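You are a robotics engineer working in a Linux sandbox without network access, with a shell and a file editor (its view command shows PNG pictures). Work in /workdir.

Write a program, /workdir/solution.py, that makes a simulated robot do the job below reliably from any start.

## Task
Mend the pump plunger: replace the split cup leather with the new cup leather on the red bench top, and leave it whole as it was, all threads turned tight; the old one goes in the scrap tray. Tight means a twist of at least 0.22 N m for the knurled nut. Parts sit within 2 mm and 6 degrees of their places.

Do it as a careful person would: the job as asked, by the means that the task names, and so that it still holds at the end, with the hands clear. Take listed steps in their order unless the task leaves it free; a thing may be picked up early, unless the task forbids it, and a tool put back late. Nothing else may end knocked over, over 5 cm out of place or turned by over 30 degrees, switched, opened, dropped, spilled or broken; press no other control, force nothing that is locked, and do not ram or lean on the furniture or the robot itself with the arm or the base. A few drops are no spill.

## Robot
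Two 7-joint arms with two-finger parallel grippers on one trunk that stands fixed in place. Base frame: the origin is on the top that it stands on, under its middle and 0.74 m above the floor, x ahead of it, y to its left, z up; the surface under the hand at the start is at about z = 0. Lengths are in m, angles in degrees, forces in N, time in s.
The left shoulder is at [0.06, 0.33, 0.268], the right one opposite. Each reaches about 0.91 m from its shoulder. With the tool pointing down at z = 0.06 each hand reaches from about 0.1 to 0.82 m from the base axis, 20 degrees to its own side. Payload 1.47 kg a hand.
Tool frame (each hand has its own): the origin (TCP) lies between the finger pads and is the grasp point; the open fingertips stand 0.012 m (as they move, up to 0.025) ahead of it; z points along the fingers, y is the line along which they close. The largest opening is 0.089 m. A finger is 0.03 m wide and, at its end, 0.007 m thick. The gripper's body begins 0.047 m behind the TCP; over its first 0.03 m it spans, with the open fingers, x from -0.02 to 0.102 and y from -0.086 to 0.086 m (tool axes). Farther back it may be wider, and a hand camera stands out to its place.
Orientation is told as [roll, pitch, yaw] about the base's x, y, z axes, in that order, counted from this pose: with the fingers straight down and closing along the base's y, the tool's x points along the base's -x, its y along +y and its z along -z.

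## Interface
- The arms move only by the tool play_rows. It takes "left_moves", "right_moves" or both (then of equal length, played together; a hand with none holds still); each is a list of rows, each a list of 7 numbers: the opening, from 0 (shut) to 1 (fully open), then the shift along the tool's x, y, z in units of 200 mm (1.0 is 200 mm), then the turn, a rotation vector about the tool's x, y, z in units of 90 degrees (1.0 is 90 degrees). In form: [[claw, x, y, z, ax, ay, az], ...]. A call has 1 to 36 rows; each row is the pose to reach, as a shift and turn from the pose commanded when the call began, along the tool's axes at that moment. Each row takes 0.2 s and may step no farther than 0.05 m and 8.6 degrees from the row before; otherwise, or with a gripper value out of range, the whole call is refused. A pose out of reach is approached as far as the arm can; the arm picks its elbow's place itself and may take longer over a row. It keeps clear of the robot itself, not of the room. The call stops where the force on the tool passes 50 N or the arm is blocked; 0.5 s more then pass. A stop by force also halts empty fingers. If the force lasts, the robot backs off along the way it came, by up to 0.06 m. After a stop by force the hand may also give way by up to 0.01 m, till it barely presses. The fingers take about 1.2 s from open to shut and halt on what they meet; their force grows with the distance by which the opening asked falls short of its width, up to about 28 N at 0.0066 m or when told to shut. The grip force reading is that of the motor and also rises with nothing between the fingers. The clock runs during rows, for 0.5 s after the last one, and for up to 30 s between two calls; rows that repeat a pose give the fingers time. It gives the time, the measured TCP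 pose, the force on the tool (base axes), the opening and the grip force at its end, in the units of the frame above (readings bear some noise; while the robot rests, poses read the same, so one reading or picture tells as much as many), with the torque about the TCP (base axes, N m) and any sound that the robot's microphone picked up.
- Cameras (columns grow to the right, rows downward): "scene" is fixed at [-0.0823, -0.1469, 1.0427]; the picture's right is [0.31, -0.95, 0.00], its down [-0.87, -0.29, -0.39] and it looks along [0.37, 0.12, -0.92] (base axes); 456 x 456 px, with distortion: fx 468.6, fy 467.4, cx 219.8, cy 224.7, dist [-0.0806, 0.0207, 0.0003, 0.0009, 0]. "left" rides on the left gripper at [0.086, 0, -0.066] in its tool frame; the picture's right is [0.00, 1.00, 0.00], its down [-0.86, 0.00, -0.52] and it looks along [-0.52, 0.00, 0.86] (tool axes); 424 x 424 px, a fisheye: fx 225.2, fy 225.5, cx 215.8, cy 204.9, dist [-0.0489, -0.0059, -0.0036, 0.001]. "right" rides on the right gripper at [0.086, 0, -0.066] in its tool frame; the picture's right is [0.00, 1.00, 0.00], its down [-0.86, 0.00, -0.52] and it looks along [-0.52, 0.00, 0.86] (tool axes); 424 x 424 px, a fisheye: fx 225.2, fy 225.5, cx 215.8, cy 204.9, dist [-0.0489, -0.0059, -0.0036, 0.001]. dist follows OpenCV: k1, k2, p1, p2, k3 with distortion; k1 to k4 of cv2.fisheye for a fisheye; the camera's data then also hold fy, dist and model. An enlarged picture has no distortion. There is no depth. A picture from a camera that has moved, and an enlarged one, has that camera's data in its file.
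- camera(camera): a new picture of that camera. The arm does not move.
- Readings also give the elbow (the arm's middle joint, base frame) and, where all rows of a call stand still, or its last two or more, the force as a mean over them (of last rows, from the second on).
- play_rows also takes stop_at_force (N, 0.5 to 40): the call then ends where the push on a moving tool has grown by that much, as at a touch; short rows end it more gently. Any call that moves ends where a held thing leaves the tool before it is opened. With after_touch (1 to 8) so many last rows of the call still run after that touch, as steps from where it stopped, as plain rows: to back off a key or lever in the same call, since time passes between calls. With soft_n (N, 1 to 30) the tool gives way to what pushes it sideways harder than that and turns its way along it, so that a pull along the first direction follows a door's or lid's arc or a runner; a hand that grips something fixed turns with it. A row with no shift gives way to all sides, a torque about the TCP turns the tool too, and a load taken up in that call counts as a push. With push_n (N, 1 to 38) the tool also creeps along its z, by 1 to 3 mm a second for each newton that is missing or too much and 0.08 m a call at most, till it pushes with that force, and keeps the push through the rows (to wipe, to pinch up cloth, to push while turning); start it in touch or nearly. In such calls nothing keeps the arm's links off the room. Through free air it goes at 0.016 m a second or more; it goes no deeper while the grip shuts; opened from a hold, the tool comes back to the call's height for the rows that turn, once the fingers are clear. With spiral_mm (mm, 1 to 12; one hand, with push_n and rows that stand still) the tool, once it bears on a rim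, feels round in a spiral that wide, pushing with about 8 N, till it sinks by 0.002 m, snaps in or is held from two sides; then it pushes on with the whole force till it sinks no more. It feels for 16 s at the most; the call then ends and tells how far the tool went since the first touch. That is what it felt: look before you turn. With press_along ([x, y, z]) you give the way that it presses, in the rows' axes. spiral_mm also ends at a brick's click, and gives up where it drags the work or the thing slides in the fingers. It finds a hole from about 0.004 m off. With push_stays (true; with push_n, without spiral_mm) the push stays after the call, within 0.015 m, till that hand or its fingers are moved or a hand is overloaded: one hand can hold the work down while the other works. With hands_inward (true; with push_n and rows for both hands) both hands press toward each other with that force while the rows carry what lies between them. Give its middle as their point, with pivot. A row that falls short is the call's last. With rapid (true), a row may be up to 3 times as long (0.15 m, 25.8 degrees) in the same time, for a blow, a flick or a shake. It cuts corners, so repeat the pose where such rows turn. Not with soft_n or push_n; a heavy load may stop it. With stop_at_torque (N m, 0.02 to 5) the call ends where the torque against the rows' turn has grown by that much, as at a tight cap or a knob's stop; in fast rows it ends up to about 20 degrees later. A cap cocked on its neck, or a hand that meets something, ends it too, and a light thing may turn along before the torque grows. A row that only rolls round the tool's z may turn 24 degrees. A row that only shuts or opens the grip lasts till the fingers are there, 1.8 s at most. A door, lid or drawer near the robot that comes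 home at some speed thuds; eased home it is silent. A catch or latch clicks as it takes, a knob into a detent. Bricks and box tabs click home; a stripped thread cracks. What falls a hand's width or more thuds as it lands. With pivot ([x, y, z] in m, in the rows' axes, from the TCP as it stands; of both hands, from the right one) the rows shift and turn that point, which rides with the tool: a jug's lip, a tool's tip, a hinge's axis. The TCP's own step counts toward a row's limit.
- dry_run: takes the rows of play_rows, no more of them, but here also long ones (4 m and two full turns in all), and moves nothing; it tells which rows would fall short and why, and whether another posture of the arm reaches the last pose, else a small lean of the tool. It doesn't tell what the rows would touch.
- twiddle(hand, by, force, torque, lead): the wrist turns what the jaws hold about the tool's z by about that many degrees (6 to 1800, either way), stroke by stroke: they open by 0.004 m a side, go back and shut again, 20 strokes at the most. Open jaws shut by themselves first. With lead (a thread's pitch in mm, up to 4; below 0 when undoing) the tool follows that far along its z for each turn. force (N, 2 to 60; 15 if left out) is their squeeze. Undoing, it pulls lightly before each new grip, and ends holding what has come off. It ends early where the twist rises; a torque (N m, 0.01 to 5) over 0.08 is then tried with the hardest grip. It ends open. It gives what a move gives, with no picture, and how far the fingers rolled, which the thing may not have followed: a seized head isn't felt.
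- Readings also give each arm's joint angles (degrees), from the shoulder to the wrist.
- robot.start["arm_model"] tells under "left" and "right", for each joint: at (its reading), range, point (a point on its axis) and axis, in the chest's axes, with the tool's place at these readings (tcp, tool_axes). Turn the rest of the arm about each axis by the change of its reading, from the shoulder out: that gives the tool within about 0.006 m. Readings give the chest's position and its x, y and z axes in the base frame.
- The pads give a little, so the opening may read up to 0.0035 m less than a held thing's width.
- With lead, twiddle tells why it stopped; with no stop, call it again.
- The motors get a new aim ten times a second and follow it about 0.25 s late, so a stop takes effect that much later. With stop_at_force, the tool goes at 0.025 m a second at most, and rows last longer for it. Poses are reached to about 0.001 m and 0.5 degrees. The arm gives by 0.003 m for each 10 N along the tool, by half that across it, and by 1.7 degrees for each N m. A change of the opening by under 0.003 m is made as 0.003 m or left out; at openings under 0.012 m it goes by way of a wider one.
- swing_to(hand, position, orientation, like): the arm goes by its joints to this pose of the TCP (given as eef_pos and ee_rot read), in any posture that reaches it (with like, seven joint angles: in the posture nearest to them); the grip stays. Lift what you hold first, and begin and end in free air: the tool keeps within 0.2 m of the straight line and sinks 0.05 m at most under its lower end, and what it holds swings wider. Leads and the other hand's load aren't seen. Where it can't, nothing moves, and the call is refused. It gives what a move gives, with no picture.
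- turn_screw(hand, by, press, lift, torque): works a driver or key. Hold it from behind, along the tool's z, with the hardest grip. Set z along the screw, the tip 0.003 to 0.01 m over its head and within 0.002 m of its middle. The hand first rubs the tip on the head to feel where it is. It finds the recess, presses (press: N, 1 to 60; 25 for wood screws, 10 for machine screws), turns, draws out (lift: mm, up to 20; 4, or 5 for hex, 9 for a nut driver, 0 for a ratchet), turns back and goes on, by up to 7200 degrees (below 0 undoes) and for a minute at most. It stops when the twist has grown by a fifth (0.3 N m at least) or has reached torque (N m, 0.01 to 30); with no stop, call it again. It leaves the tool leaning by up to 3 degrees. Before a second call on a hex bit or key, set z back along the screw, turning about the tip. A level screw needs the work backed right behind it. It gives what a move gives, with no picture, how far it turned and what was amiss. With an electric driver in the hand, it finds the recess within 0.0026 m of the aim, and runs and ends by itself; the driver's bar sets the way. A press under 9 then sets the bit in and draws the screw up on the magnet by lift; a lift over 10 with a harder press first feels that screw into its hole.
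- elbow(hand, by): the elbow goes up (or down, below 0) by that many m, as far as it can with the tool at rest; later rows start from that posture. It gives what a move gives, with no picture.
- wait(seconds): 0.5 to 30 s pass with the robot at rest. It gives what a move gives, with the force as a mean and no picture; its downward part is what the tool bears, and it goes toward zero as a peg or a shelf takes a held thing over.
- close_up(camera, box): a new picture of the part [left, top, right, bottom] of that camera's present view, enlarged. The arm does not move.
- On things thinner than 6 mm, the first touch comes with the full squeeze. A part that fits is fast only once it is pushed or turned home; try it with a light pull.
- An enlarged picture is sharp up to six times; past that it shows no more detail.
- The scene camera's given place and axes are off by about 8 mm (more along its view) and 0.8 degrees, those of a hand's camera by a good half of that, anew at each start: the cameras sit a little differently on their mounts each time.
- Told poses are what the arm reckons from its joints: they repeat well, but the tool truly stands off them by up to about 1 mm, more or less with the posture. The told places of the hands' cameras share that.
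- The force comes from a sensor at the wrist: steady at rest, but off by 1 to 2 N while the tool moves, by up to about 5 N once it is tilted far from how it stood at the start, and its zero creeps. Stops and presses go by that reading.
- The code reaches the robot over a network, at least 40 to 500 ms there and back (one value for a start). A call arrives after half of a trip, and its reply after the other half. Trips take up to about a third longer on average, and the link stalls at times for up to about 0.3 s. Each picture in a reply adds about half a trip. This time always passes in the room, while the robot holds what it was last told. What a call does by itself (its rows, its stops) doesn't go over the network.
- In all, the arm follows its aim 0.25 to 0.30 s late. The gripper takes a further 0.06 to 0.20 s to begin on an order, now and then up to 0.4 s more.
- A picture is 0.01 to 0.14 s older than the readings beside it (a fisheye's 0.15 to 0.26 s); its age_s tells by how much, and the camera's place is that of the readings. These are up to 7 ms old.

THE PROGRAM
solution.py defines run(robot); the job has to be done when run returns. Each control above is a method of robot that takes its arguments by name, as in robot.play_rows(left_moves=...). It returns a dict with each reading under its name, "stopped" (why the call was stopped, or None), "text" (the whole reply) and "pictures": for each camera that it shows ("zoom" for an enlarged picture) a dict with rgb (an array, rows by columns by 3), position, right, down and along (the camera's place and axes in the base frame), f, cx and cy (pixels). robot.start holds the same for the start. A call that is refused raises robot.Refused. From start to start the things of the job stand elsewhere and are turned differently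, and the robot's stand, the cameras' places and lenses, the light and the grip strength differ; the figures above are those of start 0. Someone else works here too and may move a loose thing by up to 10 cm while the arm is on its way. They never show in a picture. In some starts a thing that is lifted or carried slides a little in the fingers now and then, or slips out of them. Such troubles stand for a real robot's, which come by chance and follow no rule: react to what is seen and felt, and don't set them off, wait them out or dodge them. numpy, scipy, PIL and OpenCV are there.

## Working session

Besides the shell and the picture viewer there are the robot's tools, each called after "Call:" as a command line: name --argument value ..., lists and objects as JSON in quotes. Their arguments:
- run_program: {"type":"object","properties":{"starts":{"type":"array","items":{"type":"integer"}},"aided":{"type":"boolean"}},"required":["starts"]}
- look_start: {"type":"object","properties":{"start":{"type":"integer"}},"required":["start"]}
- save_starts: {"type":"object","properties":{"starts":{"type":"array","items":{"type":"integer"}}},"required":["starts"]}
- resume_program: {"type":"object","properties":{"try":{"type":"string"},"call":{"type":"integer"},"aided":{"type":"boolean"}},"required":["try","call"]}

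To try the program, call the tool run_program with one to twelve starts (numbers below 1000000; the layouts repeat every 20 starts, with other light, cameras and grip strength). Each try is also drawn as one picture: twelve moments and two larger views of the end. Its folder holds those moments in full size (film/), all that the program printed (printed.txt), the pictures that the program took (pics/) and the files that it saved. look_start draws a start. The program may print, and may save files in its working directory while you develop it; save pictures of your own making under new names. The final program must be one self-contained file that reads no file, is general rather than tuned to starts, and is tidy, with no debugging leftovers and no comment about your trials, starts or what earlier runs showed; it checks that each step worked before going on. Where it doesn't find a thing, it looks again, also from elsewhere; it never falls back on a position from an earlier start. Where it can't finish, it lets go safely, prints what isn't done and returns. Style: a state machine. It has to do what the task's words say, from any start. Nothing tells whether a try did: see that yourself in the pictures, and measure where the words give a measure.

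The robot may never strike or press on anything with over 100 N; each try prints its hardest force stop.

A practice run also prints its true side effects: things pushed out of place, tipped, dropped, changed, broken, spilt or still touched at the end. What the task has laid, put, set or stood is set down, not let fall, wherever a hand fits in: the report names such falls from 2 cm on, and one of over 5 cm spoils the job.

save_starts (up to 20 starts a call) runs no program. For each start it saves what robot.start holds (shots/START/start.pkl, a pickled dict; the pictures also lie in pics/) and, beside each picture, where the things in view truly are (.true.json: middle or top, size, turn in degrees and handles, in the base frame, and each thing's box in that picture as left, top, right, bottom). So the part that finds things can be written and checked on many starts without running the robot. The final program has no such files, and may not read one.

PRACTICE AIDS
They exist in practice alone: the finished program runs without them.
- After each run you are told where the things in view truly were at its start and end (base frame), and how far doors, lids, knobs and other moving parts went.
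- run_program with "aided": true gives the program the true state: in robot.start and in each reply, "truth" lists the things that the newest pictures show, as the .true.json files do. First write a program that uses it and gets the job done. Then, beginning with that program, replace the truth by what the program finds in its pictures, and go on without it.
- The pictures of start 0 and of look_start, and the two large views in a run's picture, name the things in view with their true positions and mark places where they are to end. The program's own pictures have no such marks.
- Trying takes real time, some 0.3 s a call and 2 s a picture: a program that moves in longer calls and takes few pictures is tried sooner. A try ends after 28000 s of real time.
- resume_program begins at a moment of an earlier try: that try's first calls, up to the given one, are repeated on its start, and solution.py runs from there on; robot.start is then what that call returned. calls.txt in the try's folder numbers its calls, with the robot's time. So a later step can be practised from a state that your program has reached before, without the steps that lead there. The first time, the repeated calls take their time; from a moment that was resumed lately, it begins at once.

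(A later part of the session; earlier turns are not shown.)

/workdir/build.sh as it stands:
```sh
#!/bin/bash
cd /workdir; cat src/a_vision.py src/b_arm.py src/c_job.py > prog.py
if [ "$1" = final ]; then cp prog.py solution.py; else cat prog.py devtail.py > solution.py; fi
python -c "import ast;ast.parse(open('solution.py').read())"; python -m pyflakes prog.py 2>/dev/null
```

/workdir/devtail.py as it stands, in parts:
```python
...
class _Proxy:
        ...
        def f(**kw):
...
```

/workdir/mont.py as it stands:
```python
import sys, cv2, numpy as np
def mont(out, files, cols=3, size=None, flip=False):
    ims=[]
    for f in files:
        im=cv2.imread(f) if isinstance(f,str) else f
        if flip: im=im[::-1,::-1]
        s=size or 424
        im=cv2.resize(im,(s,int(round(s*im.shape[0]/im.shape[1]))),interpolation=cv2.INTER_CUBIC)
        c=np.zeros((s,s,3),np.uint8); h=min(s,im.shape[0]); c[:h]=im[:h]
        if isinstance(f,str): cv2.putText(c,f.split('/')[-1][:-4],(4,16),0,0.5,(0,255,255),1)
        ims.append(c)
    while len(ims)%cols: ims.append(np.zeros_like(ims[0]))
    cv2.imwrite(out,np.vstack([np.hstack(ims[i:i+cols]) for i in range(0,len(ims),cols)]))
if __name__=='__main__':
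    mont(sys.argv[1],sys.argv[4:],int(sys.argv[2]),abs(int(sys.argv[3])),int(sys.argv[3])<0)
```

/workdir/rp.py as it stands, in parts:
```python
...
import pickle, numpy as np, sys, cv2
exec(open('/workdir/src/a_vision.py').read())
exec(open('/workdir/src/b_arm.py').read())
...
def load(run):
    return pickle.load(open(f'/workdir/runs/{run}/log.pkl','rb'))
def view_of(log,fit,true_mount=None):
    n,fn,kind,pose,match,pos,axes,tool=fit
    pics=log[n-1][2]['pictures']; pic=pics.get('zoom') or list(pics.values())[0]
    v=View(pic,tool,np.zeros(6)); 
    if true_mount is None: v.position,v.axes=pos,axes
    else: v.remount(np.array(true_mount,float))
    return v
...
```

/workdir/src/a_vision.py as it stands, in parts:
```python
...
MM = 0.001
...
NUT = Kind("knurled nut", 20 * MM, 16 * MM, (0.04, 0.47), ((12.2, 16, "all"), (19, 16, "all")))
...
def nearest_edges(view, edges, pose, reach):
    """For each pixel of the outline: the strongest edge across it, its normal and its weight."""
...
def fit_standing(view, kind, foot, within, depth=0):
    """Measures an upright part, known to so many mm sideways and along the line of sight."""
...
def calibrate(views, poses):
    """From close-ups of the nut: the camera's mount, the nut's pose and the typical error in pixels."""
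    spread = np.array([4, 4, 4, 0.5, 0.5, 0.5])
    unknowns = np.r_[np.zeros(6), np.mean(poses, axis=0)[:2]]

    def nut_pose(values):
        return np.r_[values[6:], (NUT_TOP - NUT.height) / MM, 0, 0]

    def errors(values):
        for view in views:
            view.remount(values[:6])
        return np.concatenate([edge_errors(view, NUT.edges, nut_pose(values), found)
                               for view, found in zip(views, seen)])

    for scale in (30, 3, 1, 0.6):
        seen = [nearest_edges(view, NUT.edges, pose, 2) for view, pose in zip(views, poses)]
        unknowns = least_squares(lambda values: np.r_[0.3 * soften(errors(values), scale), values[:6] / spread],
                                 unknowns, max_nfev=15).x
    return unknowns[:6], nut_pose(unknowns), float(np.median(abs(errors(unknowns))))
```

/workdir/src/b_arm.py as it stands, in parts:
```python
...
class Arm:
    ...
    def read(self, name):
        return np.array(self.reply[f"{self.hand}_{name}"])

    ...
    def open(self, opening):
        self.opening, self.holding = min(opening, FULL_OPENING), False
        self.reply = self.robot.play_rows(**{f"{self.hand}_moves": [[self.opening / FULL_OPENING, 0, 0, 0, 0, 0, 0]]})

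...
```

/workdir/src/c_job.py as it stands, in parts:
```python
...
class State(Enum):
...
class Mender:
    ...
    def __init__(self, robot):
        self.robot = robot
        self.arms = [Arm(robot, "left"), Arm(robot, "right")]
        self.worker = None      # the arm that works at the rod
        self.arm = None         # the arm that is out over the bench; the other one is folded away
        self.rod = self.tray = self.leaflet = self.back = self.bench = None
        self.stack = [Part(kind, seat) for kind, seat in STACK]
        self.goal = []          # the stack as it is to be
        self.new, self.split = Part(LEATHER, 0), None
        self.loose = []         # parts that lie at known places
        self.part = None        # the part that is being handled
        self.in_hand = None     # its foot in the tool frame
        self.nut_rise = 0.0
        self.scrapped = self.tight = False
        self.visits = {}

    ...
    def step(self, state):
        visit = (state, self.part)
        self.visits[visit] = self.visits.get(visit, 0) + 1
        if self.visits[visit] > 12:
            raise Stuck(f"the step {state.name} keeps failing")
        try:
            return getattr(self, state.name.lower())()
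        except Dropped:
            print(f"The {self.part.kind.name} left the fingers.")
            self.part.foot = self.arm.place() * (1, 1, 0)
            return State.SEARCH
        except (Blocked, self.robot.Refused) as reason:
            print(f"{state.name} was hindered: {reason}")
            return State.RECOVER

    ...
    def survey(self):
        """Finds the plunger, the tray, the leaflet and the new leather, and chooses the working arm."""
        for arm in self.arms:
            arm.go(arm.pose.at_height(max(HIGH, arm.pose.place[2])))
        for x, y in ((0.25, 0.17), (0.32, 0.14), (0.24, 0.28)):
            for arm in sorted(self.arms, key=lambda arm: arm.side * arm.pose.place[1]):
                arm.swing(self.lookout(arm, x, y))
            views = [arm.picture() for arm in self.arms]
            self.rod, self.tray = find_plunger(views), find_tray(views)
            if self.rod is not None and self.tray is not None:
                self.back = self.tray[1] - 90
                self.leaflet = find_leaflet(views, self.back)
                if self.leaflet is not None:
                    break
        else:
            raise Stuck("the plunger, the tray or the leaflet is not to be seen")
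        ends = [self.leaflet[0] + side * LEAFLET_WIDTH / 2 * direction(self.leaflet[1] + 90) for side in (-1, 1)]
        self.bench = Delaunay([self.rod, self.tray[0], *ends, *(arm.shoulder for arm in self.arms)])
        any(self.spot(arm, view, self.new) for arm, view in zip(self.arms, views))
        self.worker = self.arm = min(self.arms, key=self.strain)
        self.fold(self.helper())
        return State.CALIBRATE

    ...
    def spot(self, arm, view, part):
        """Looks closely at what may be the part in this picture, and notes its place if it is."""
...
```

View /workdir/tmp/a.png

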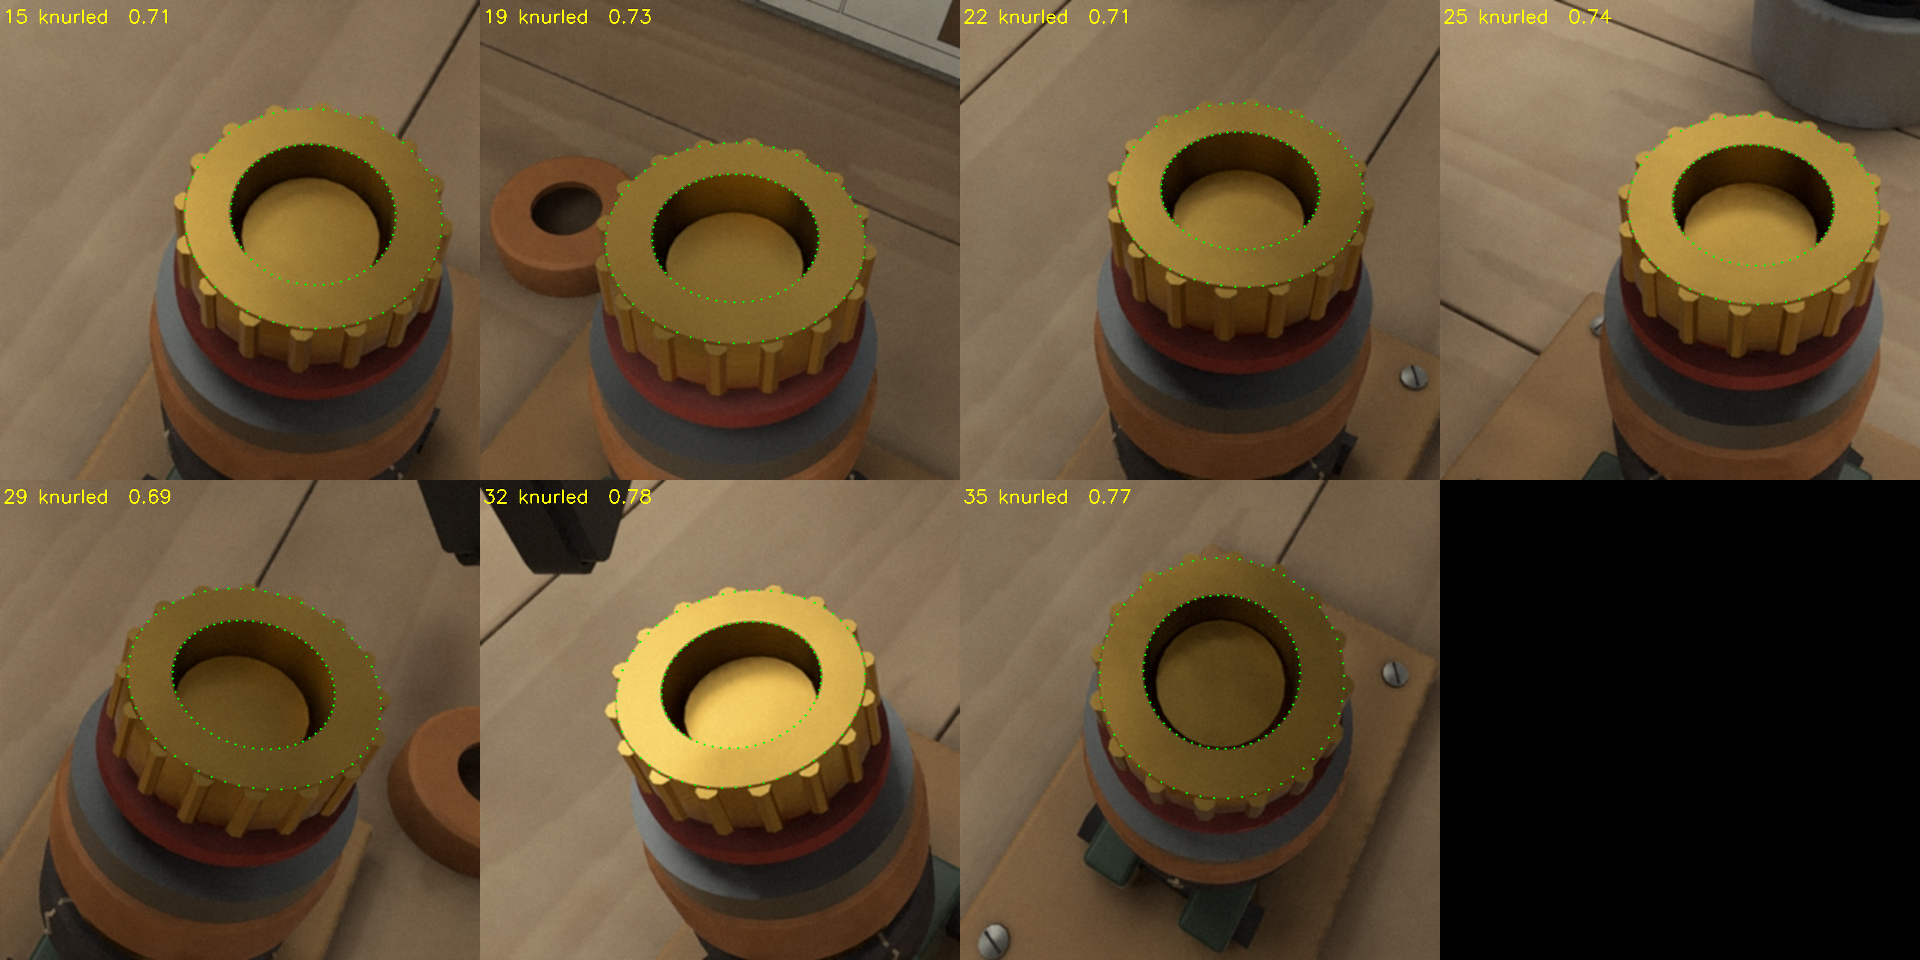

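```bash
cd /workdir && python - <<'EOF'
import re
s=open('src/a_vision.py').read()
s=s.replace('''    for scale in (30, 3, 1, 0.6):
        seen = [nearest_edges(view, NUT.edges, pose, 2) for view, pose in zip(views, poses)]
        unknowns''','''    seen = [nearest_edges(view, NUT.edges, pose, 2) for view, pose in zip(views, poses)]
    for scale in (100, 3, 1):
        unknowns''')
open('src/a_vision.py','w').write(s)
EOF
cat > t_cal.py <<'EOF'
from rp import *
start,log,fits=load(sys.argv[1])
F=[f for f in fits if f[2]=='knurled nut']
import time
for k in range(0,min(len(F),35),7):
    G=F[k:k+7]; views=[view_of(log,f,np.zeros(6)) for f in G]; t=time.time()
    o=calibrate(views,[f[3] for f in G]); print(o,time.time()-t)
    print('   ',[np.round(fit_standing(v,NUT,o[1][:3]*MM,2,3)[0][:3]-o[1][:3],2).tolist() for v in views])
print([t for t in start['truth'] if 'nut' in t['name']])
EOF
python t_cal.py 018_start1028
```

```text
(array([-3.82,  5.49,  6.81,  0.23,  0.17,  0.29]), array([220.2 ,  49.13, 121.  ,   0.  ,   0.  ]), 0.3614469438864) 0.2257249355316162
    [[0.03, -0.16, 0.26], [-0.06, -0.13, 0.06], [0.03, -0.14, 0.29], [0.05, -0.0, -0.11], [0.05, -0.14, 0.16], [0.1, -0.1, 0.16], [0.05, -0.09, 0.72]]
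(array([-3.75,  5.58,  7.39,  0.29, -0.04,  0.22]), array([220.03,  49.11, 121.  ,   0.  ,   0.  ]), 0.38843442154862484) 0.28876209259033203
    [[-0.19, 0.02, 0.11], [-0.03, 0.01, 0.08], [0.05, 0.06, 0.06], [-0.15, -0.03, -0.08], [0.09, -0.12, -0.01], [0.21, -0.17, -0.1], [-0.01, -0.03, 0.03]]
(array([-3.48,  5.23,  7.28,  0.15, -0.1 ,  0.2 ]), array([220.04,  49.09, 121.  ,   0.  ,   0.  ]), 0.2819520337657711) 0.19842743873596191
    [[0.07, -0.13, 0.2], [-0.12, -0.11, 0.15], [0.05, -0.03, 0.17], [0.04, -0.03, -0.02], [-0.03, -0.05, 0.05], [0.22, -0.18, 0.32], [-0.01, -0.05, 0.41]]
(array([-3.65,  5.36,  7.08,  0.17,  0.02,  0.28]), array([220.16,  49.07, 121.  ,   0.  ,   0.  ]), 0.2940765001858765) 0.21544814109802246
    [[0.08, -0.08, 0.18], [-0.2, -0.08, 0.26], [0.1, -0.13, 0.11], [0.15, 0.05, 0.23], [-0.06, -0.04, -0.03], [0.23, -0.16, 0.31], [0.06, -0.08, 0.52]]
(array([-3.5 ,  5.5 ,  7.65,  0.16, -0.16,  0.32]), array([220.05,  49.08, 121.  ,   0.  ,   0.  ]), 0.3141440001941118) 0.21964001655578613
    [[0.01, 0.06, -0.16], [-0.0, -0.06, 0.05], [0.03, 0.07, 0.02], [0.17, 0.07, 0.13], [-0.06, -0.16, 0.26], [-0.04, -0.09, 0.04], [-0.14, 0.1, -0.09]]
[{'name': 'knurled nut', 'centre': [0.22, 0.05, 0.129], 'size': [0.04, 0.04, 0.016], 'yaw': -90.0, 'tilt': 0, 'foot_top_z': [0.121, 0.137]}]
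```

```bash
cd /workdir && python - <<'EOF'
s=open('src/c_job.py').read()
s=s.replace('''        any(self.spot(arm, view, self.new) for arm, view in zip(self.arms, views))
''','''        self.loose = []
        any(self.spot(arm, view, self.new) for arm, view in zip(self.arms, views))
''')
s=s.replace('''        if self.visits[visit] > 12:''','''        if self.visits[visit] > (3 if state is State.SURVEY else 8):''')
open('src/c_job.py','w').write(s)
EOF
./build.sh
```

```text
(no output)
```

Call:
run_program --starts '[1028]' --aided true

```text
start 1028: the program ran to its end; ended at 568 s after 339 calls; force stops 0; side effects: none; picture: runs/019_start1028/film.png
truly, at the start (base frame, m): cup leather middle [0.291, 0.157, 0.008], turned -163.0 degrees; brass spacer middle [0.22, 0.05, 0.085], turned -90.0 degrees; cup leather middle [0.22, 0.05, 0.094], turned -90.0 degrees; iron follower middle [0.22, 0.05, 0.109], turned -90.0 degrees; fibre washer middle [0.22, 0.05, 0.119], turned -90.0 degrees; knurled nut middle [0.22, 0.05, 0.129], turned -90.0 degrees; split cup leather middle [0.22, 0.05, 0.064], turned -90.0 degrees; plunger scrap top [0.23, -0.15, 0.004], turned -90.0 degrees; plunger leaflet middle [0.535, 0.123, 0.133], turned -92.0 degrees; scrap tray middle [0.23, -0.15, 0.014], turned -90.0 degrees
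truly, at the end (base frame, m): cup leather middle [0.22, 0.05, 0.064], turned 106.0 degrees; brass spacer middle [0.22, 0.05, 0.085], turned 10.0 degrees; cup leather middle [0.22, 0.05, 0.094], turned -110.0 degrees; iron follower middle [0.22, 0.05, 0.11], turned -89.0 degrees; fibre washer middle [0.22, 0.05, 0.119], turned -67.0 degrees; knurled nut middle [0.22, 0.05, 0.136], turned -125.0 degrees; split cup leather middle [0.231, -0.148, 0.012], turned -50.0 degrees; plunger scrap top [0.23, -0.15, 0.004], turned -90.0 degrees; scrap tray middle [0.23, -0.15, 0.014], turned -90.0 degrees; plunger leaflet middle [0.535, 0.123, 0.133], turned -92.0 degrees
START_THREAD was hindered: the knurled nut binds on the rod
RECOVER was hindered: the knurled nut binds on the rod
RECOVER was hindered: the knurled nut binds on the rod
RECOVER was hindered: the knurled nut binds on the rod
RECOVER was hindered: the knurled nut binds on the rod
RECOVER was hindered: the knurled nut binds on the rod
RECOVER was hindered: the knurled nut binds on the rod
RECOVER was hindered: the knurled nut binds on the rod
RECOVER was hindered: the knurled nut binds on the rod
Stopped: the step RECOVER keeps failing. Not done: the plunger is not put together with the new leather, the nut is not known to be tight.
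```

```bash
cd /workdir && sed -n '/^UNSCREW/,$p' runs/019_start1028/log.txt | sed 's/ j\[[^]]*\]//' | cut -c1-200 | awk 'NR<=150'
```

```text
UNSCREW knurled nut
  40 [56.2] play_ l p[0.2322, 0.0276, 0.1705] r[-0.2, 0.0, 119.7] F[0.4, 0.5, 0.1] Mz0.0 g0.056 T[0.22, 0.05, 0.129] y-90 t0   
  41 [57.2] play_ l p[0.232, 0.0274, 0.1801] r[-0.2, 0.1, 119.7] F[0.4, 0.3, 0.1] Mz0.0 g0.056 T[0.22, 0.05, 0.129] y-90 t0   
  42 [60.5] play_ l p[0.2198, 0.0494, 0.18] r[-0.1, 0.1, 19.6] F[0.2, -0.1, -0.1] Mz0.0 g0.056 T[0.22, 0.05, 0.129] y-90 t0   
  43 [62.6] play_ l p[0.2198, 0.0493, 0.1473] r[0.0, 0.1, 19.8] F[0.5, 0.1, 0.2] Mz0.0 g0.056 T[0.22, 0.05, 0.129] y-90 t0 [8]  
  44 [63.5] play_ l p[0.2198, 0.0492, 0.1476] r[-0.1, 0.1, 19.8] F[0.6, -0.1, 0.3] Mz0.0 g0.056 T[0.22, 0.05, 0.129] y-90 t0   
  45 [64.9] play_ l p[0.2198, 0.0492, 0.1475] r[-0.1, 0.1, 19.8] F[0.5, 0.0, 0.3] Mz0.0 g0.056 T[0.22, 0.05, 0.129] y-90 t0   
  46 [66.4] play_ l p[0.2197, 0.0495, 0.1475] r[0.0, 0.1, 19.8] F[-0.1, 2.1, 1.1] Mz0.04 g0.0372 T[0.22, 0.05, 0.129] y-90 t0   
  47 [68.2] play_ l p[0.2197, 0.0495, 0.1475] r[0.0, 0.1, 19.9] F[0.4, 1.9, -1.5] Mz0.06 g0.0372 T[0.22, 0.05, 0.129] y-90 t0   
  48 [73.9] play_ l p[0.2203, 0.0498, 0.149] r[0.2, 0.2, -139.9] F[3.6, 1.3, -3.7] Mz-0.02 g0.0364 T[0.22, 0.05, 0.13] y108 t0   
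  49 [76.1] play_ l p[0.2199, 0.0492, 0.1495] r[0.0, -0.2, -140.4] F[0.4, 0.1, 0.0] Mz0.0 g0.056 T[0.22, 0.05, 0.13] y108 t0   
  50 [77.0] play_ l p[0.2197, 0.0491, 0.1483] r[0.0, -0.2, -140.4] F[0.2, 0.2, 0.0] Mz0.0 g0.056 T[0.22, 0.05, 0.13] y108 t0   
  51 [80.0] play_ l p[0.2196, 0.0486, 0.1487] r[0.2, 0.0, 19.6] F[0.6, 0.1, -0.2] Mz-0.01 g0.056 T[0.22, 0.05, 0.13] y108 t0   
  52 [81.7] play_ l p[0.2194, 0.0492, 0.1487] r[0.3, 0.0, 19.7] F[-0.2, 2.3, 0.4] Mz-0.01 g0.0396 T[0.22, 0.05, 0.13] y108 t0   
  53 [82.7] play_ l p[0.2194, 0.0492, 0.1487] r[0.3, 0.0, 19.7] F[1.7, -2.1, -4.5] Mz0.0 g0.0396 T[0.22, 0.05, 0.13] y108 t0   
  54 [88.4] play_ l p[0.2208, 0.0502, 0.15] r[0.1, 0.2, -139.9] F[2.2, 3.2, -2.4] Mz-0.03 g0.0396 T[0.22, 0.05, 0.131] y-52 t0   
  55 [89.8] play_ l p[0.2193, 0.049, 0.1507] r[0.1, 0.2, -140.4] F[0.4, -0.2, 0.1] Mz0.0 g0.0556 T[0.22, 0.05, 0.131] y-52 t0   
  56 [90.7] play_ l p[0.2194, 0.0489, 0.1496] r[0.1, 0.2, -140.4] F[0.1, 0.3, 0.2] Mz0.0 g0.0556 T[0.22, 0.05, 0.131] y-52 t0   
  57 [93.7] play_ l p[0.2195, 0.0489, 0.1498] r[-0.2, -0.1, 19.7] F[0.3, 0.1, 0.0] Mz-0.01 g0.056 T[0.22, 0.05, 0.131] y-52 t0   
  58 [95.7] play_ l p[0.2192, 0.0493, 0.1496] r[0.1, -0.1, 19.6] F[-1.1, 3.0, 1.3] Mz-0.03 g0.0372 T[0.22, 0.05, 0.131] y-51 t0   
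  59 [96.7] play_ l p[0.2192, 0.0493, 0.1496] r[0.1, -0.1, 19.6] F[-0.4, 2.5, -0.1] Mz-0.03 g0.0372 T[0.22, 0.05, 0.131] y-51 t0   
  60 [102.4] play_ l p[0.2203, 0.0499, 0.1507] r[0.2, 0.1, -140.2] F[2.5, 3.3, -0.9] Mz-0.03 g0.0368 T[0.22, 0.05, 0.132] y151 t0   
  61 [104.0] play_ l p[0.2198, 0.0487, 0.1514] r[0.2, 0.1, -140.1] F[0.4, -0.1, -0.2] Mz0.0 g0.056 T[0.22, 0.05, 0.132] y152 t0   
  62 [104.9] play_ l p[0.2197, 0.0488, 0.1505] r[0.2, 0.1, -140.2] F[0.6, 0.1, -0.2] Mz-0.01 g0.056 T[0.22, 0.05, 0.132] y152 t0   
  63 [107.8] play_ l p[0.2198, 0.0493, 0.1504] r[-0.1, -0.1, 19.8] F[0.2, 0.1, 0.0] Mz0.0 g0.056 T[0.22, 0.05, 0.132] y152 t0   
  64 [109.4] play_ l p[0.2197, 0.0495, 0.1504] r[0.0, -0.1, 19.8] F[0.1, 0.5, 0.2] Mz0.0 g0.0396 T[0.22, 0.05, 0.132] y152 t0   
  65 [110.3] play_ l p[0.2197, 0.0495, 0.1504] r[0.1, -0.1, 19.8] F[-0.4, 2.3, -0.7] Mz-0.01 g0.0396 T[0.22, 0.05, 0.132] y152 t0   
  66 [116.0] play_ l p[0.2204, 0.05, 0.1517] r[0.1, 0.0, -140.0] F[2.9, 3.2, -1.5] Mz-0.04 g0.0396 T[0.22, 0.05, 0.133] y-8 t0   
  67 [118.0] play_ l p[0.2204, 0.0499, 0.1518] r[0.2, 0.0, -139.9] F[0.4, -0.3, 0.0] Mz-0.01 g0.0556 T[0.22, 0.05, 0.133] y-8 t0   
  68 [118.9] play_ l p[0.2198, 0.0486, 0.1516] r[0.1, 0.0, -140.4] F[0.5, 0.0, -0.3] Mz0.0 g0.0556 T[0.22, 0.05, 0.133] y-8 t0   
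  69 [121.9] play_ l p[0.2194, 0.049, 0.1519] r[-0.2, 0.1, 19.7] F[0.5, 0.0, 0.0] Mz0.0 g0.0556 T[0.22, 0.05, 0.133] y-8 t0   
  70 [123.4] play_ l p[0.2192, 0.0492, 0.1519] r[0.0, 0.1, 19.7] F[-0.6, 2.9, 0.9] Mz-0.02 g0.0376 T[0.22, 0.05, 0.133] y-8 t0   
  71 [125.2] play_ l p[0.2192, 0.0492, 0.1519] r[0.0, 0.1, 19.7] F[0.1, 2.2, -2.3] Mz-0.02 g0.0376 T[0.22, 0.05, 0.133] y-8 t0   
  72 [130.9] play_ l p[0.2201, 0.0496, 0.1529] r[0.0, 0.0, -140.2] F[5.0, 0.7, -4.5] Mz-0.03 g0.0368 T[0.22, 0.05, 0.134] y-164 t0   
  73 [133.4] play_ l p[0.2201, 0.0496, 0.1516] r[-0.1, 0.0, -140.0] F[0.9, 0.0, -0.2] Mz0.0 g0.056 T[0.22, 0.05, 0.134] y-164 t0   
  74 [134.4] play_ l p[0.2203, 0.0487, 0.1531] r[0.0, 0.0, -140.0] F[0.8, 0.0, -0.3] Mz0.0 g0.056 T[0.22, 0.05, 0.134] y-164 t0   
  75 [137.3] play_ l p[0.2196, 0.0488, 0.1528] r[0.0, -0.1, 19.7] F[0.5, 0.2, -0.2] Mz0.0 g0.056 T[0.22, 0.05, 0.134] y-164 t0   
  76 [138.9] play_ l p[0.2194, 0.0493, 0.1526] r[0.2, 0.0, 19.7] F[0.0, 2.5, 0.1] Mz0.0 g0.0396 T[0.22, 0.05, 0.134] y-164 t0   
  77 [139.9] play_ l p[0.2194, 0.0493, 0.1526] r[0.2, 0.0, 19.7] F[0.1, 2.4, 0.1] Mz-0.01 g0.0396 T[0.22, 0.05, 0.134] y-164 t0   
  78 [145.6] play_ l p[0.2207, 0.0501, 0.1535] r[0.1, 0.1, -140.0] F[2.1, 4.2, -0.9] Mz-0.03 g0.0396 T[0.22, 0.05, 0.136] y37 t0   
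  79 [147.4] play_ l p[0.2207, 0.0501, 0.1535] r[0.1, 0.1, -139.8] F[0.8, 0.3, -0.3] Mz0.0 g0.0564 T[0.22, 0.05, 0.136] y37 t0   
  80 [148.3] play_ l p[0.2202, 0.049, 0.1536] r[0.1, 0.1, -140.3] F[0.5, 0.2, -0.4] Mz-0.01 g0.0564 T[0.22, 0.05, 0.136] y37 t0   
  81 [151.3] play_ l p[0.2198, 0.0496, 0.1537] r[-0.2, 0.0, 19.7] F[0.9, -0.1, -0.1] Mz0.0 g0.0564 T[0.22, 0.05, 0.136] y37 t0   
  82 [153.3] play_ l p[0.2197, 0.0496, 0.1535] r[0.0, 0.0, 19.7] F[-0.5, 2.8, 1.3] Mz-0.04 g0.0376 T[0.22, 0.05, 0.136] y37 t0   
  83 [155.3] play_ l p[0.2197, 0.0496, 0.1535] r[0.0, 0.0, 19.7] F[0.3, 2.2, -1.3] Mz-0.03 g0.0376 T[0.22, 0.05, 0.136] y37 t0   
  84 [161.0] play_ l p[0.2203, 0.0499, 0.1545] r[0.0, 0.3, -140.2] F[3.1, 3.5, -2.7] Mz-0.03 g0.0376 T[0.22, 0.05, 0.137] y-122 t0   
  85 [162.6] play_ l p[0.2203, 0.0499, 0.1545] r[0.0, 0.4, -140.2] F[4.9, 1.2, -7.8] Mz-0.04 g0.0376 T[0.22, 0.05, 0.137] y-122 t0   
  86 [165.1] play_ l p[0.2205, 0.0501, 0.1532] r[-0.2, -0.1, -140.0] F[0.7, 0.2, -0.6] Mz0.01 g0.0556 T[0.22, 0.05, 0.137] y-122 t0   
  87 [166.1] play_ l p[0.2199, 0.0494, 0.1544] r[-0.1, -0.1, -140.1] F[0.6, 0.4, -0.2] Mz0.01 g0.0556 T[0.22, 0.05, 0.137] y-122 t0   
  88 [169.0] play_ l p[0.2201, 0.0493, 0.1548] r[-0.1, 0.0, 19.7] F[0.5, 0.2, -0.1] Mz0.0 g0.0556 T[0.22, 0.05, 0.137] y-122 t0   
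  89 [170.6] play_ l p[0.22, 0.0496, 0.1547] r[0.0, 0.0, 19.8] F[0.0, 1.6, 0.0] Mz0.0 g0.0392 T[0.22, 0.05, 0.137] y-122 t0   
  90 [172.3] play_ l p[0.22, 0.0496, 0.1547] r[0.0, 0.0, 19.8] F[0.4, 1.9, -1.5] Mz0.0 g0.0392 T[0.22, 0.05, 0.137] y-122 t0   
  91 [178.0] play_ l p[0.22, 0.0491, 0.1581] r[0.2, -0.1, -140.2] F[0.7, 0.2, -0.9] Mz0.0 g0.0392 T[0.219, 0.049, 0.14] y78 t0   
  92 [179.6] play_ l p[0.2198, 0.049, 0.1596] r[0.2, 0.0, -140.4] F[0.7, 0.2, -1.1] Mz0.0 g0.0392 T[0.219, 0.049, 0.141] y78 t0   
  93 [181.4] play_ l p[0.2198, 0.0491, 0.1635] r[0.1, -0.1, -140.4] F[0.5, 0.3, -1.4] Mz-0.01 g0.0392 T[0.219, 0.049, 0.145] y78 t0 [15]  
PARK knurled nut
   94 dry every row is in reach
  95 [183.5] play_ l p[0.3204, 0.049, 0.1641] r[-0.2, 0.0, 172.8] F[0.2, -0.1, -0.9] Mz-0.02 g0.0392 T[0.319, 0.049, 0.146] y31 t0   
  96 [185.1] play_ l p[0.3196, 0.0489, 0.0713] r[0.1, 0.0, 172.9] F[0.4, 0.3, -1.0] Mz0.0 g0.0392 T[0.319, 0.049, 0.053] y31 t0   
  97 [187.3] play_ l p[0.3199, 0.0489, 0.0338] r[0.1, 0.0, 173.0] F[0.4, 0.2, -0.9] Mz0.0 g0.0392 T[0.319, 0.049, 0.016] y31 t0 [6]  
  98 [189.5] play_ l p[0.3201, 0.049, 0.0261] r[0.1, 0.0, 173.0] F[0.7, -0.3, -0.5] Mz0.0 g0.0392 T[0.319, 0.049, 0.008] y31 t0 [3] 7 (left hand): the force on the tool changed by as much as was asked
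  99 [190.8] play_ l p[0.3201, 0.049, 0.026] r[0.1, 0.0, 172.9] F[0.5, 0.0, -0.4] Mz0.0 g0.0564 T[0.319, 0.049, 0.008] y31 t0   
  100 [192.2] play_ l p[0.3194, 0.0485, 0.0717] r[0.1, 0.1, 172.9] F[0.3, 0.3, -0.8] Mz-0.01 g0.0564 T[0.319, 0.049, 0.008] y31 t0   
DECIDE knurled nut
LIFT_OFF fibre washer
  101 [193.7] play_ l p[0.3194, 0.0485, 0.0716] r[0.1, 0.0, 172.9] F[0.5, 0.2, -0.7] Mz-0.01 g0.0592 T[0.22, 0.05, 0.119] y-90 t0   
  102 [195.2] play_ l p[0.3194, 0.0493, 0.1701] r[0.2, 0.1, 173.0] F[0.3, 0.3, -0.3] Mz0.0 g0.0592 T[0.22, 0.05, 0.119] y-90 t0   
  103 [197.4] play_ l p[0.2195, 0.0487, 0.1694] r[-0.2, 0.0, 119.5] F[0.2, 0.1, -0.4] Mz0.01 g0.0592 T[0.22, 0.05, 0.119] y-90 t0   
  104 [199.4] play_ l p[0.2197, 0.0493, 0.1385] r[-0.1, -0.1, 119.5] F[0.1, 0.1, -0.3] Mz0.01 g0.0592 T[0.22, 0.05, 0.119] y-90 t0 [8]  
  105 [201.4] play_ l p[0.2197, 0.0493, 0.1388] r[-0.2, 0.0, 119.6] F[0.4, -0.1, 0.0] Mz0.01 g0.0428 T[0.22, 0.05, 0.119] y-90 t0   
  106 [203.0] play_ l p[0.2199, 0.0488, 0.1606] r[-0.1, 0.0, 119.5] F[0.3, 0.2, -0.4] Mz0.0 g0.0428 T[0.219, 0.049, 0.141] y-90 t0 [15]  
PARK fibre washer
   107 dry every row is in reach
  108 [205.6] play_ l p[0.3203, -0.0511, 0.1603] r[0.2, -0.1, -175.7] F[0.4, 0.1, -1.0] Mz0.0 g0.0428 T[0.32, -0.051, 0.14] y-25 t0   
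  109 [207.1] play_ l p[0.3195, -0.0513, 0.0672] r[0.2, 0.0, -175.8] F[0.4, 0.1, 0.0] Mz0.0 g0.0428 T[0.319, -0.051, 0.047] y-25 t0   
  110 [209.3] play_ l p[0.3197, -0.0511, 0.0293] r[0.2, -0.1, -175.8] F[0.2, 0.3, 0.0] Mz0.0 g0.0428 T[0.319, -0.051, 0.01] y-25 t0 [6]  
  111 [211.3] play_ l p[0.3199, -0.0512, 0.0243] r[0.2, 0.0, -175.8] F[0.3, 0.3, 0.3] Mz0.01 g0.0428 T[0.319, -0.051, 0.005] y-25 t0 [3] 6 (left hand): the force on the tool changed by as much as was 
  112 [212.8] play_ l p[0.3199, -0.0511, 0.0242] r[0.2, 0.0, -175.8] F[0.3, 0.2, -0.1] Mz0.0 g0.0588 T[0.319, -0.051, 0.002] y-25 t0   
  113 [214.2] play_ l p[0.3195, -0.0511, 0.0671] r[0.2, 0.0, -175.8] F[0.7, 0.1, -0.3] Mz-0.01 g0.0588 T[0.319, -0.051, 0.002] y-25 t0   
DECIDE fibre washer
LIFT_OFF iron follower
  114 [215.3] play_ l p[0.3195, -0.0511, 0.0669] r[0.2, 0.0, -175.8] F[0.6, 0.3, -0.4] Mz0.0 g0.066 T[0.22, 0.05, 0.11] y-90 t0   
  115 [216.9] play_ l p[0.3195, -0.0507, 0.1697] r[0.2, 0.0, -175.8] F[0.6, 0.4, -0.7] Mz-0.01 g0.066 T[0.22, 0.05, 0.11] y-90 t0   
  116 [219.3] play_ l p[0.2192, 0.0486, 0.1699] r[-0.1, 0.2, 119.4] F[0.3, 0.5, -0.1] Mz0.0 g0.066 T[0.22, 0.05, 0.11] y-90 t0   
  117 [221.8] play_ l p[0.2197, 0.0491, 0.1273] r[0.0, 0.0, 119.7] F[0.4, 0.1, -0.3] Mz0.0 g0.066 T[0.22, 0.05, 0.11] y-90 t0 [8]  
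  118 [223.9] play_ l p[0.2197, 0.0491, 0.1272] r[0.0, 0.1, 119.7] F[0.3, 0.2, -0.2] Mz0.0 g0.05 T[0.219, 0.05, 0.11] y-90 t0   
  119 [226.1] play_ l p[0.2201, 0.0491, 0.1631] r[0.0, 0.1, 119.7] F[0.7, 0.3, -1.4] Mz0.0 g0.05 T[0.22, 0.049, 0.146] y-90 t0 [15]  
PARK iron follower
   120 dry every row is in reach
  121 [228.3] play_ l p[0.1198, -0.0713, 0.163] r[0.2, -0.1, 128.5] F[0.7, 0.3, -1.5] Mz0.0 g0.05 T[0.119, -0.071, 0.145] y-81 t0   
  122 [229.3] elbow l p[0.1202, -0.071, 0.1631] r[0.3, -0.1, 128.4] F[0.4, 0.5, -1.4] Mz0.0 g0.05 T[0.12, -0.07, 0.145] y-81 t0   ['left hand out of reach, approached as far as the arm can: row 1']
  123 [231.0] play_ l p[0.1206, -0.0704, 0.0697] r[-0.2, 0.1, 128.5] F[1.0, 1.0, -1.4] Mz0.0 g0.05 T[0.12, -0.07, 0.052] y-81 t0   
  124 [232.1] elbow l p[0.1206, -0.0707, 0.0702] r[-0.2, 0.1, 128.5] F[0.8, 0.7, -1.4] Mz0.0 g0.05 T[0.12, -0.07, 0.053] y-81 t0   ['left hand out of reach, approached as far as the arm can: row 1']
  125 [234.3] play_ l p[0.1197, -0.071, 0.0331] r[-0.2, 0.1, 128.5] F[-0.1, 0.8, -1.3] Mz0.0 g0.05 T[0.119, -0.07, 0.016] y-81 t0 [6]  
  126 [236.5] play_ l p[0.1199, -0.0712, 0.0251] r[-0.2, 0.1, 128.9] F[0.0, 0.0, -0.3] Mz0.0 g0.05 T[0.12, -0.071, 0.008] y-81 t0 [3] 8 (left hand): the force on the tool changed by as much as was ask
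  127 [237.8] play_ l p[0.1199, -0.0712, 0.0251] r[-0.2, 0.1, 128.9] F[0.2, 0.4, -0.4] Mz0.0 g0.0664 T[0.12, -0.071, 0.008] y-81 t0   
  128 [239.2] play_ l p[0.12, -0.0714, 0.0704] r[-0.2, 0.1, 128.9] F[0.4, 0.6, -0.1] Mz0.0 g0.0664 T[0.12, -0.071, 0.008] y-81 t0   
DECIDE iron follower
LIFT_OFF cup leather
  129 [240.7] play_ l p[0.1201, -0.0715, 0.0703] r[-0.2, 0.1, 128.9] F[0.4, 0.6, -0.1] Mz-0.01 g0.0704 T[0.22, 0.05, 0.094] y-90 t0   
  130 [242.2] play_ l p[0.1198, -0.0713, 0.1704] r[-0.1, 0.2, 128.9] F[0.2, 0.5, -0.4] Mz-0.01 g0.0704 T[0.22, 0.05, 0.094] y-90 t0   
  131 [243.3] elbow l p[0.1198, -0.0712, 0.1702] r[-0.2, 0.1, 128.9] F[0.2, 0.5, -0.7] Mz-0.01 g0.0704 T[0.22, 0.05, 0.094] y-90 t0   ['left hand out of reach, approached as far as the arm can: row 1'
  132 [245.2] play_ l p[0.2209, 0.0491, 0.1695] r[0.5, 0.1, 119.6] F[0.9, 0.6, -0.2] Mz-0.01 g0.0704 T[0.22, 0.05, 0.094] y-90 t0   
  133 [248.3] play_ l p[0.2204, 0.0496, 0.1104] r[0.4, 0.0, 119.6] F[0.3, 0.1, -0.4] Mz0.0 g0.0704 T[0.22, 0.05, 0.094] y-90 t0 [8]  
  134 [250.4] play_ l p[0.2207, 0.0486, 0.11] r[0.4, 0.0, 119.6] F[0.1, 0.0, -0.1] Mz0.0 g0.0536 T[0.22, 0.05, 0.094] y-90 t0   
  135 [253.3] play_ l p[0.2201, 0.049, 0.1617] r[0.4, 0.0, 119.6] F[0.4, 0.2, -0.8] Mz-0.01 g0.0536 T[0.22, 0.05, 0.146] y-90 t0 [15]  
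PARK cup leather
   136 dry every row is in reach
  137 [256.0] play_ l p[0.3614, 0.2087, 0.1621] r[-0.1, 0.1, 88.0] F[0.4, 0.5, -0.5] Mz0.0 g0.0536 T[0.361, 0.21, 0.146] y-122 t0   
  138 [257.6] play_ l p[0.3601, 0.2086, 0.0681] r[0.0, 0.1, 88.0] F[0.3, 0.5, -0.7] Mz0.0 g0.0536 T[0.359, 0.21, 0.052] y-122 t0   
  139 [259.8] play_ l p[0.3607, 0.2085, 0.0317] r[0.0, 0.1, 88.1] F[0.8, 0.2, -0.6] Mz0.0 g0.0536 T[0.36, 0.21, 0.016] y-122 t0 [6]  
  140 [261.9] play_ l p[0.3611, 0.2084, 0.0238] r[-0.1, 0.0, 88.0] F[0.5, 0.5, 0.3] Mz0.0 g0.0536 T[0.36, 0.21, 0.008] y-122 t0 [3] 7 (left hand): the force on the tool changed by as much as was asked
  141 [263.2] play_ l p[0.3611, 0.2084, 0.0238] r[-0.1, 0.0, 88.0] F[0.5, 0.5, -0.2] Mz0.0 g0.0708 T[0.36, 0.21, 0.008] y-122 t0   
  142 [264.6] play_ l p[0.3606, 0.2088, 0.0696] r[-0.1, 0.1, 88.0] F[0.4, 0.3, -0.5] Mz0.0 g0.0708 T[0.36, 0.21, 0.008] y-122 t0   
DECIDE cup leather
LIFT_OFF brass spacer
  143 [265.9] play_ l p[0.3607, 0.2087, 0.0695] r[-0.1, 0.1, 88.0] F[0.4, 0.3, -0.4] Mz0.0 g0.0616 T[0.22, 0.05, 0.085] y-90 t0   
  144 [267.5] play_ l p[0.3611, 0.2087, 0.1704] r[0.0, 0.0, 88.0] F[0.7, 0.0, -0.8] Mz-0.01 g0.0616 T[0.22, 0.05, 0.085] y-90 t0   
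  145 [270.0] play_ l p[0.2203, 0.0487, 0.1702] r[-0.1, -0.2, 119.6] F[0.4, 0.4, -0.3] Mz0.0 g0.0616 T[0.22, 0.05, 0.085] y-90 t0   
  146 [273.6] play_ l p[0.2205, 0.0489, 0.0976] r[0.0, -0.2, 119.6] F[0.4, 0.4, -0.6] Mz0.0 g0.0616 T[0.22, 0.05, 0.085] y-90 t0 [8]  
  147 [275.7] play_ l p[0.2205, 0.049, 0.0978] r[-0.1, -0.2, 119.6] F[0.4, 0.4, -0.4] Mz0.0 g0.0448 T[0.22, 0.05, 0.085] y-90 t0   
  148 [279.1] play_ l p[0.2204, 0.0488, 0.1641] r[-0.1, -0.2, 119.6] F[0.3, 0.4, -3.1] Mz-0.01 g0.0448 T[0.22, 0.05, 0.151] y-90 t0 [15]  
PARK brass spacer
   149 dry every row is in reach
  150 [282.1] play_ l p[0.1212, 0.109, 0.1644] r[0.1, -0.3, -165.0] F[1.0, 0.3, -2.7] Mz0.0 g0.0448 T[0.121, 0.109, 0.152] y-15 t0   
  151 [283.4] elbow l p[0.1208, 0.1092, 0.1641] r[0.0, 0.0, -165.0] F[0.7, 0.7, -2.8] Mz0.0 g0.0448 T[0.12, 0.109, 0.151] y-15 t0   ['left hand out of reach, approached as far as the arm can: row 1']
  152 [285.1] play_ l p[0.1201, 0.1092, 0.0711] r[0.1, 0.0, -164.5] F[0.9, 0.5, -2.9] Mz0.0 g0.0448 T[0.119, 0.109, 0.058] y-14 t0   
  153 [287.3] play_ l p[0.1196, 0.1095, 0.0343] r[0.1, 0.0, -164.5] F[0.2, 0.4, -2.5] Mz-0.01 g0.0448 T[0.119, 0.11, 0.022] y-14 t0 [6]  
  154 [289.6] play_ l p[0.1198, 0.1092, 0.0261] r[0.1, 0.0, -164.5] F[0.4, 0.5, -2.6] Mz0.0 g0.0448 T[0.119, 0.11, 0.013] y-14 t0 [3] 8 (left hand): the force on the tool changed by as much as was ask
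  155 [290.9] play_ l p[0.1198, 0.1091, 0.0261] r[0.1, 0.0, -164.5] F[0.3, 0.2, -0.4] Mz0.0 g0.0616 T[0.119, 0.11, 0.013] y-14 t0   
  156 [292.3] play_ l p[0.1198, 0.11, 0.0701] r[0.2, 0.0, -164.5] F[0.3, 0.2, -0.5] Mz-0.01 g0.0616 T[0.119, 0.11, 0.013] y-14 t0   
DECIDE brass spacer
LIFT_OFF split cup leather
  157 [293.4] play_ l p[0.1198, 0.1099, 0.0701] r[0.1, 0.0, -164.5] F[0.1, 0.1, -0.5] Mz-0.01 g0.0704 T[0.22, 0.05, 0.064] y-90 t0   
  158 [294.9] play_ l p[0.1202, 0.1101, 0.169] r[0.0, -0.1, -164.5] F[0.9, 0.2, -0.6] Mz0.0 g0.0704 T[0.22, 0.05, 0.064] y-90 t0   
  159 [297.7] play_ l p[0.2204, 0.0493, 0.1697] r[0.0, -0.3, 119.9] F[0.4, 0.6, -0.5] Mz-0.01 g0.0704 T[0.22, 0.05, 0.064] y-90 t0   
  160 [301.8] play_ l p[0.2203, 0.049, 0.085] r[0.0, -0.2, 120.0] F[0.2, 0.6, -0.3] Mz0.0 g0.0704 T[0.22, 0.05, 0.064] y-90 t0 [8]  
  161 [303.9] play_ l p[0.2203, 0.049, 0.0851] r[0.0, -0.2, 120.0] F[0.0, 0.6, -0.2] Mz0.0 g0.0536 T[0.22, 0.05, 0.064] y-90 t0   
  162 [307.9] play_ l p[0.2204, 0.0494, 0.1665] r[0.0, -0.2, 120.0] F[0.5, 0.3, -0.4] Mz0.0 g0.0536 T[0.22, 0.05, 0.146] y-90 t0 [15]  
SCRAP split cup leather
  163 [309.1] play_ l p[0.2203, 0.0492, 0.1993] r[0.0, -0.3, 120.0] F[0.1, -0.5, -0.9] Mz-0.01 g0.0536 T[0.22, 0.05, 0.178] y-90 t0   
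  164 [311.2] play_ l p[0.2297, -0.1506, 0.1991] r[0.0, -0.2, 109.7] F[0.5, 0.4, -0.3] Mz0.0 g0.0536 T[0.229, -0.15, 0.178] y-100 t0   
   165 camera {'camera': 'left'}
   166 dry every row is in reach
  167 [314.1] play_ l p[0.2316, -0.1482, 0.1993] r[0.1, -0.2, 159.9] F[0.2, 0.3, -0.6] Mz-0.01 g0.0536 T[0.231, -0.148, 0.178] y-50 t0   
  168 [315.8] play_ l p[0.2318, -0.1481, 0.0785] r[0.1, -0.2, 159.8] F[0.3, 0.4, -0.5] Mz0.0 g0.0536 T[0.231, -0.148, 0.057] y-50 t0   
  169 [318.0] play_ l p[0.2315, -0.1477, 0.0405] r[0.0, -0.2, 159.8] F[0.2, 0.4, -0.2] Mz0.0 g0.0536 T[0.231, -0.147, 0.02] y-50 t0 [6]  
  170 [320.3] play_ l p[0.2316, -0.1487, 0.0331] r[0.0, -0.2, 159.8] F[0.0, 0.8, 0.2] Mz-0.01 g0.0536 T[0.231, -0.148, 0.012] y-50 t0 [3] 8 (left hand): the force on the tool changed by as much as was
  171 [321.6] play_ l p[0.2316, -0.1486, 0.033] r[0.0, -0.2, 159.8] F[0.0, 0.8, 0.0] Mz0.0 g0.0648 T[0.231, -0.148, 0.012] y-50 t0   
  172 [323.0] play_ l p[0.2314, -0.1481, 0.0789] r[0.1, -0.2, 159.8] F[0.3, 0.5, -0.4] Mz-0.01 g0.0648 T[0.231, -0.148, 0.012] y-50 t0   
```

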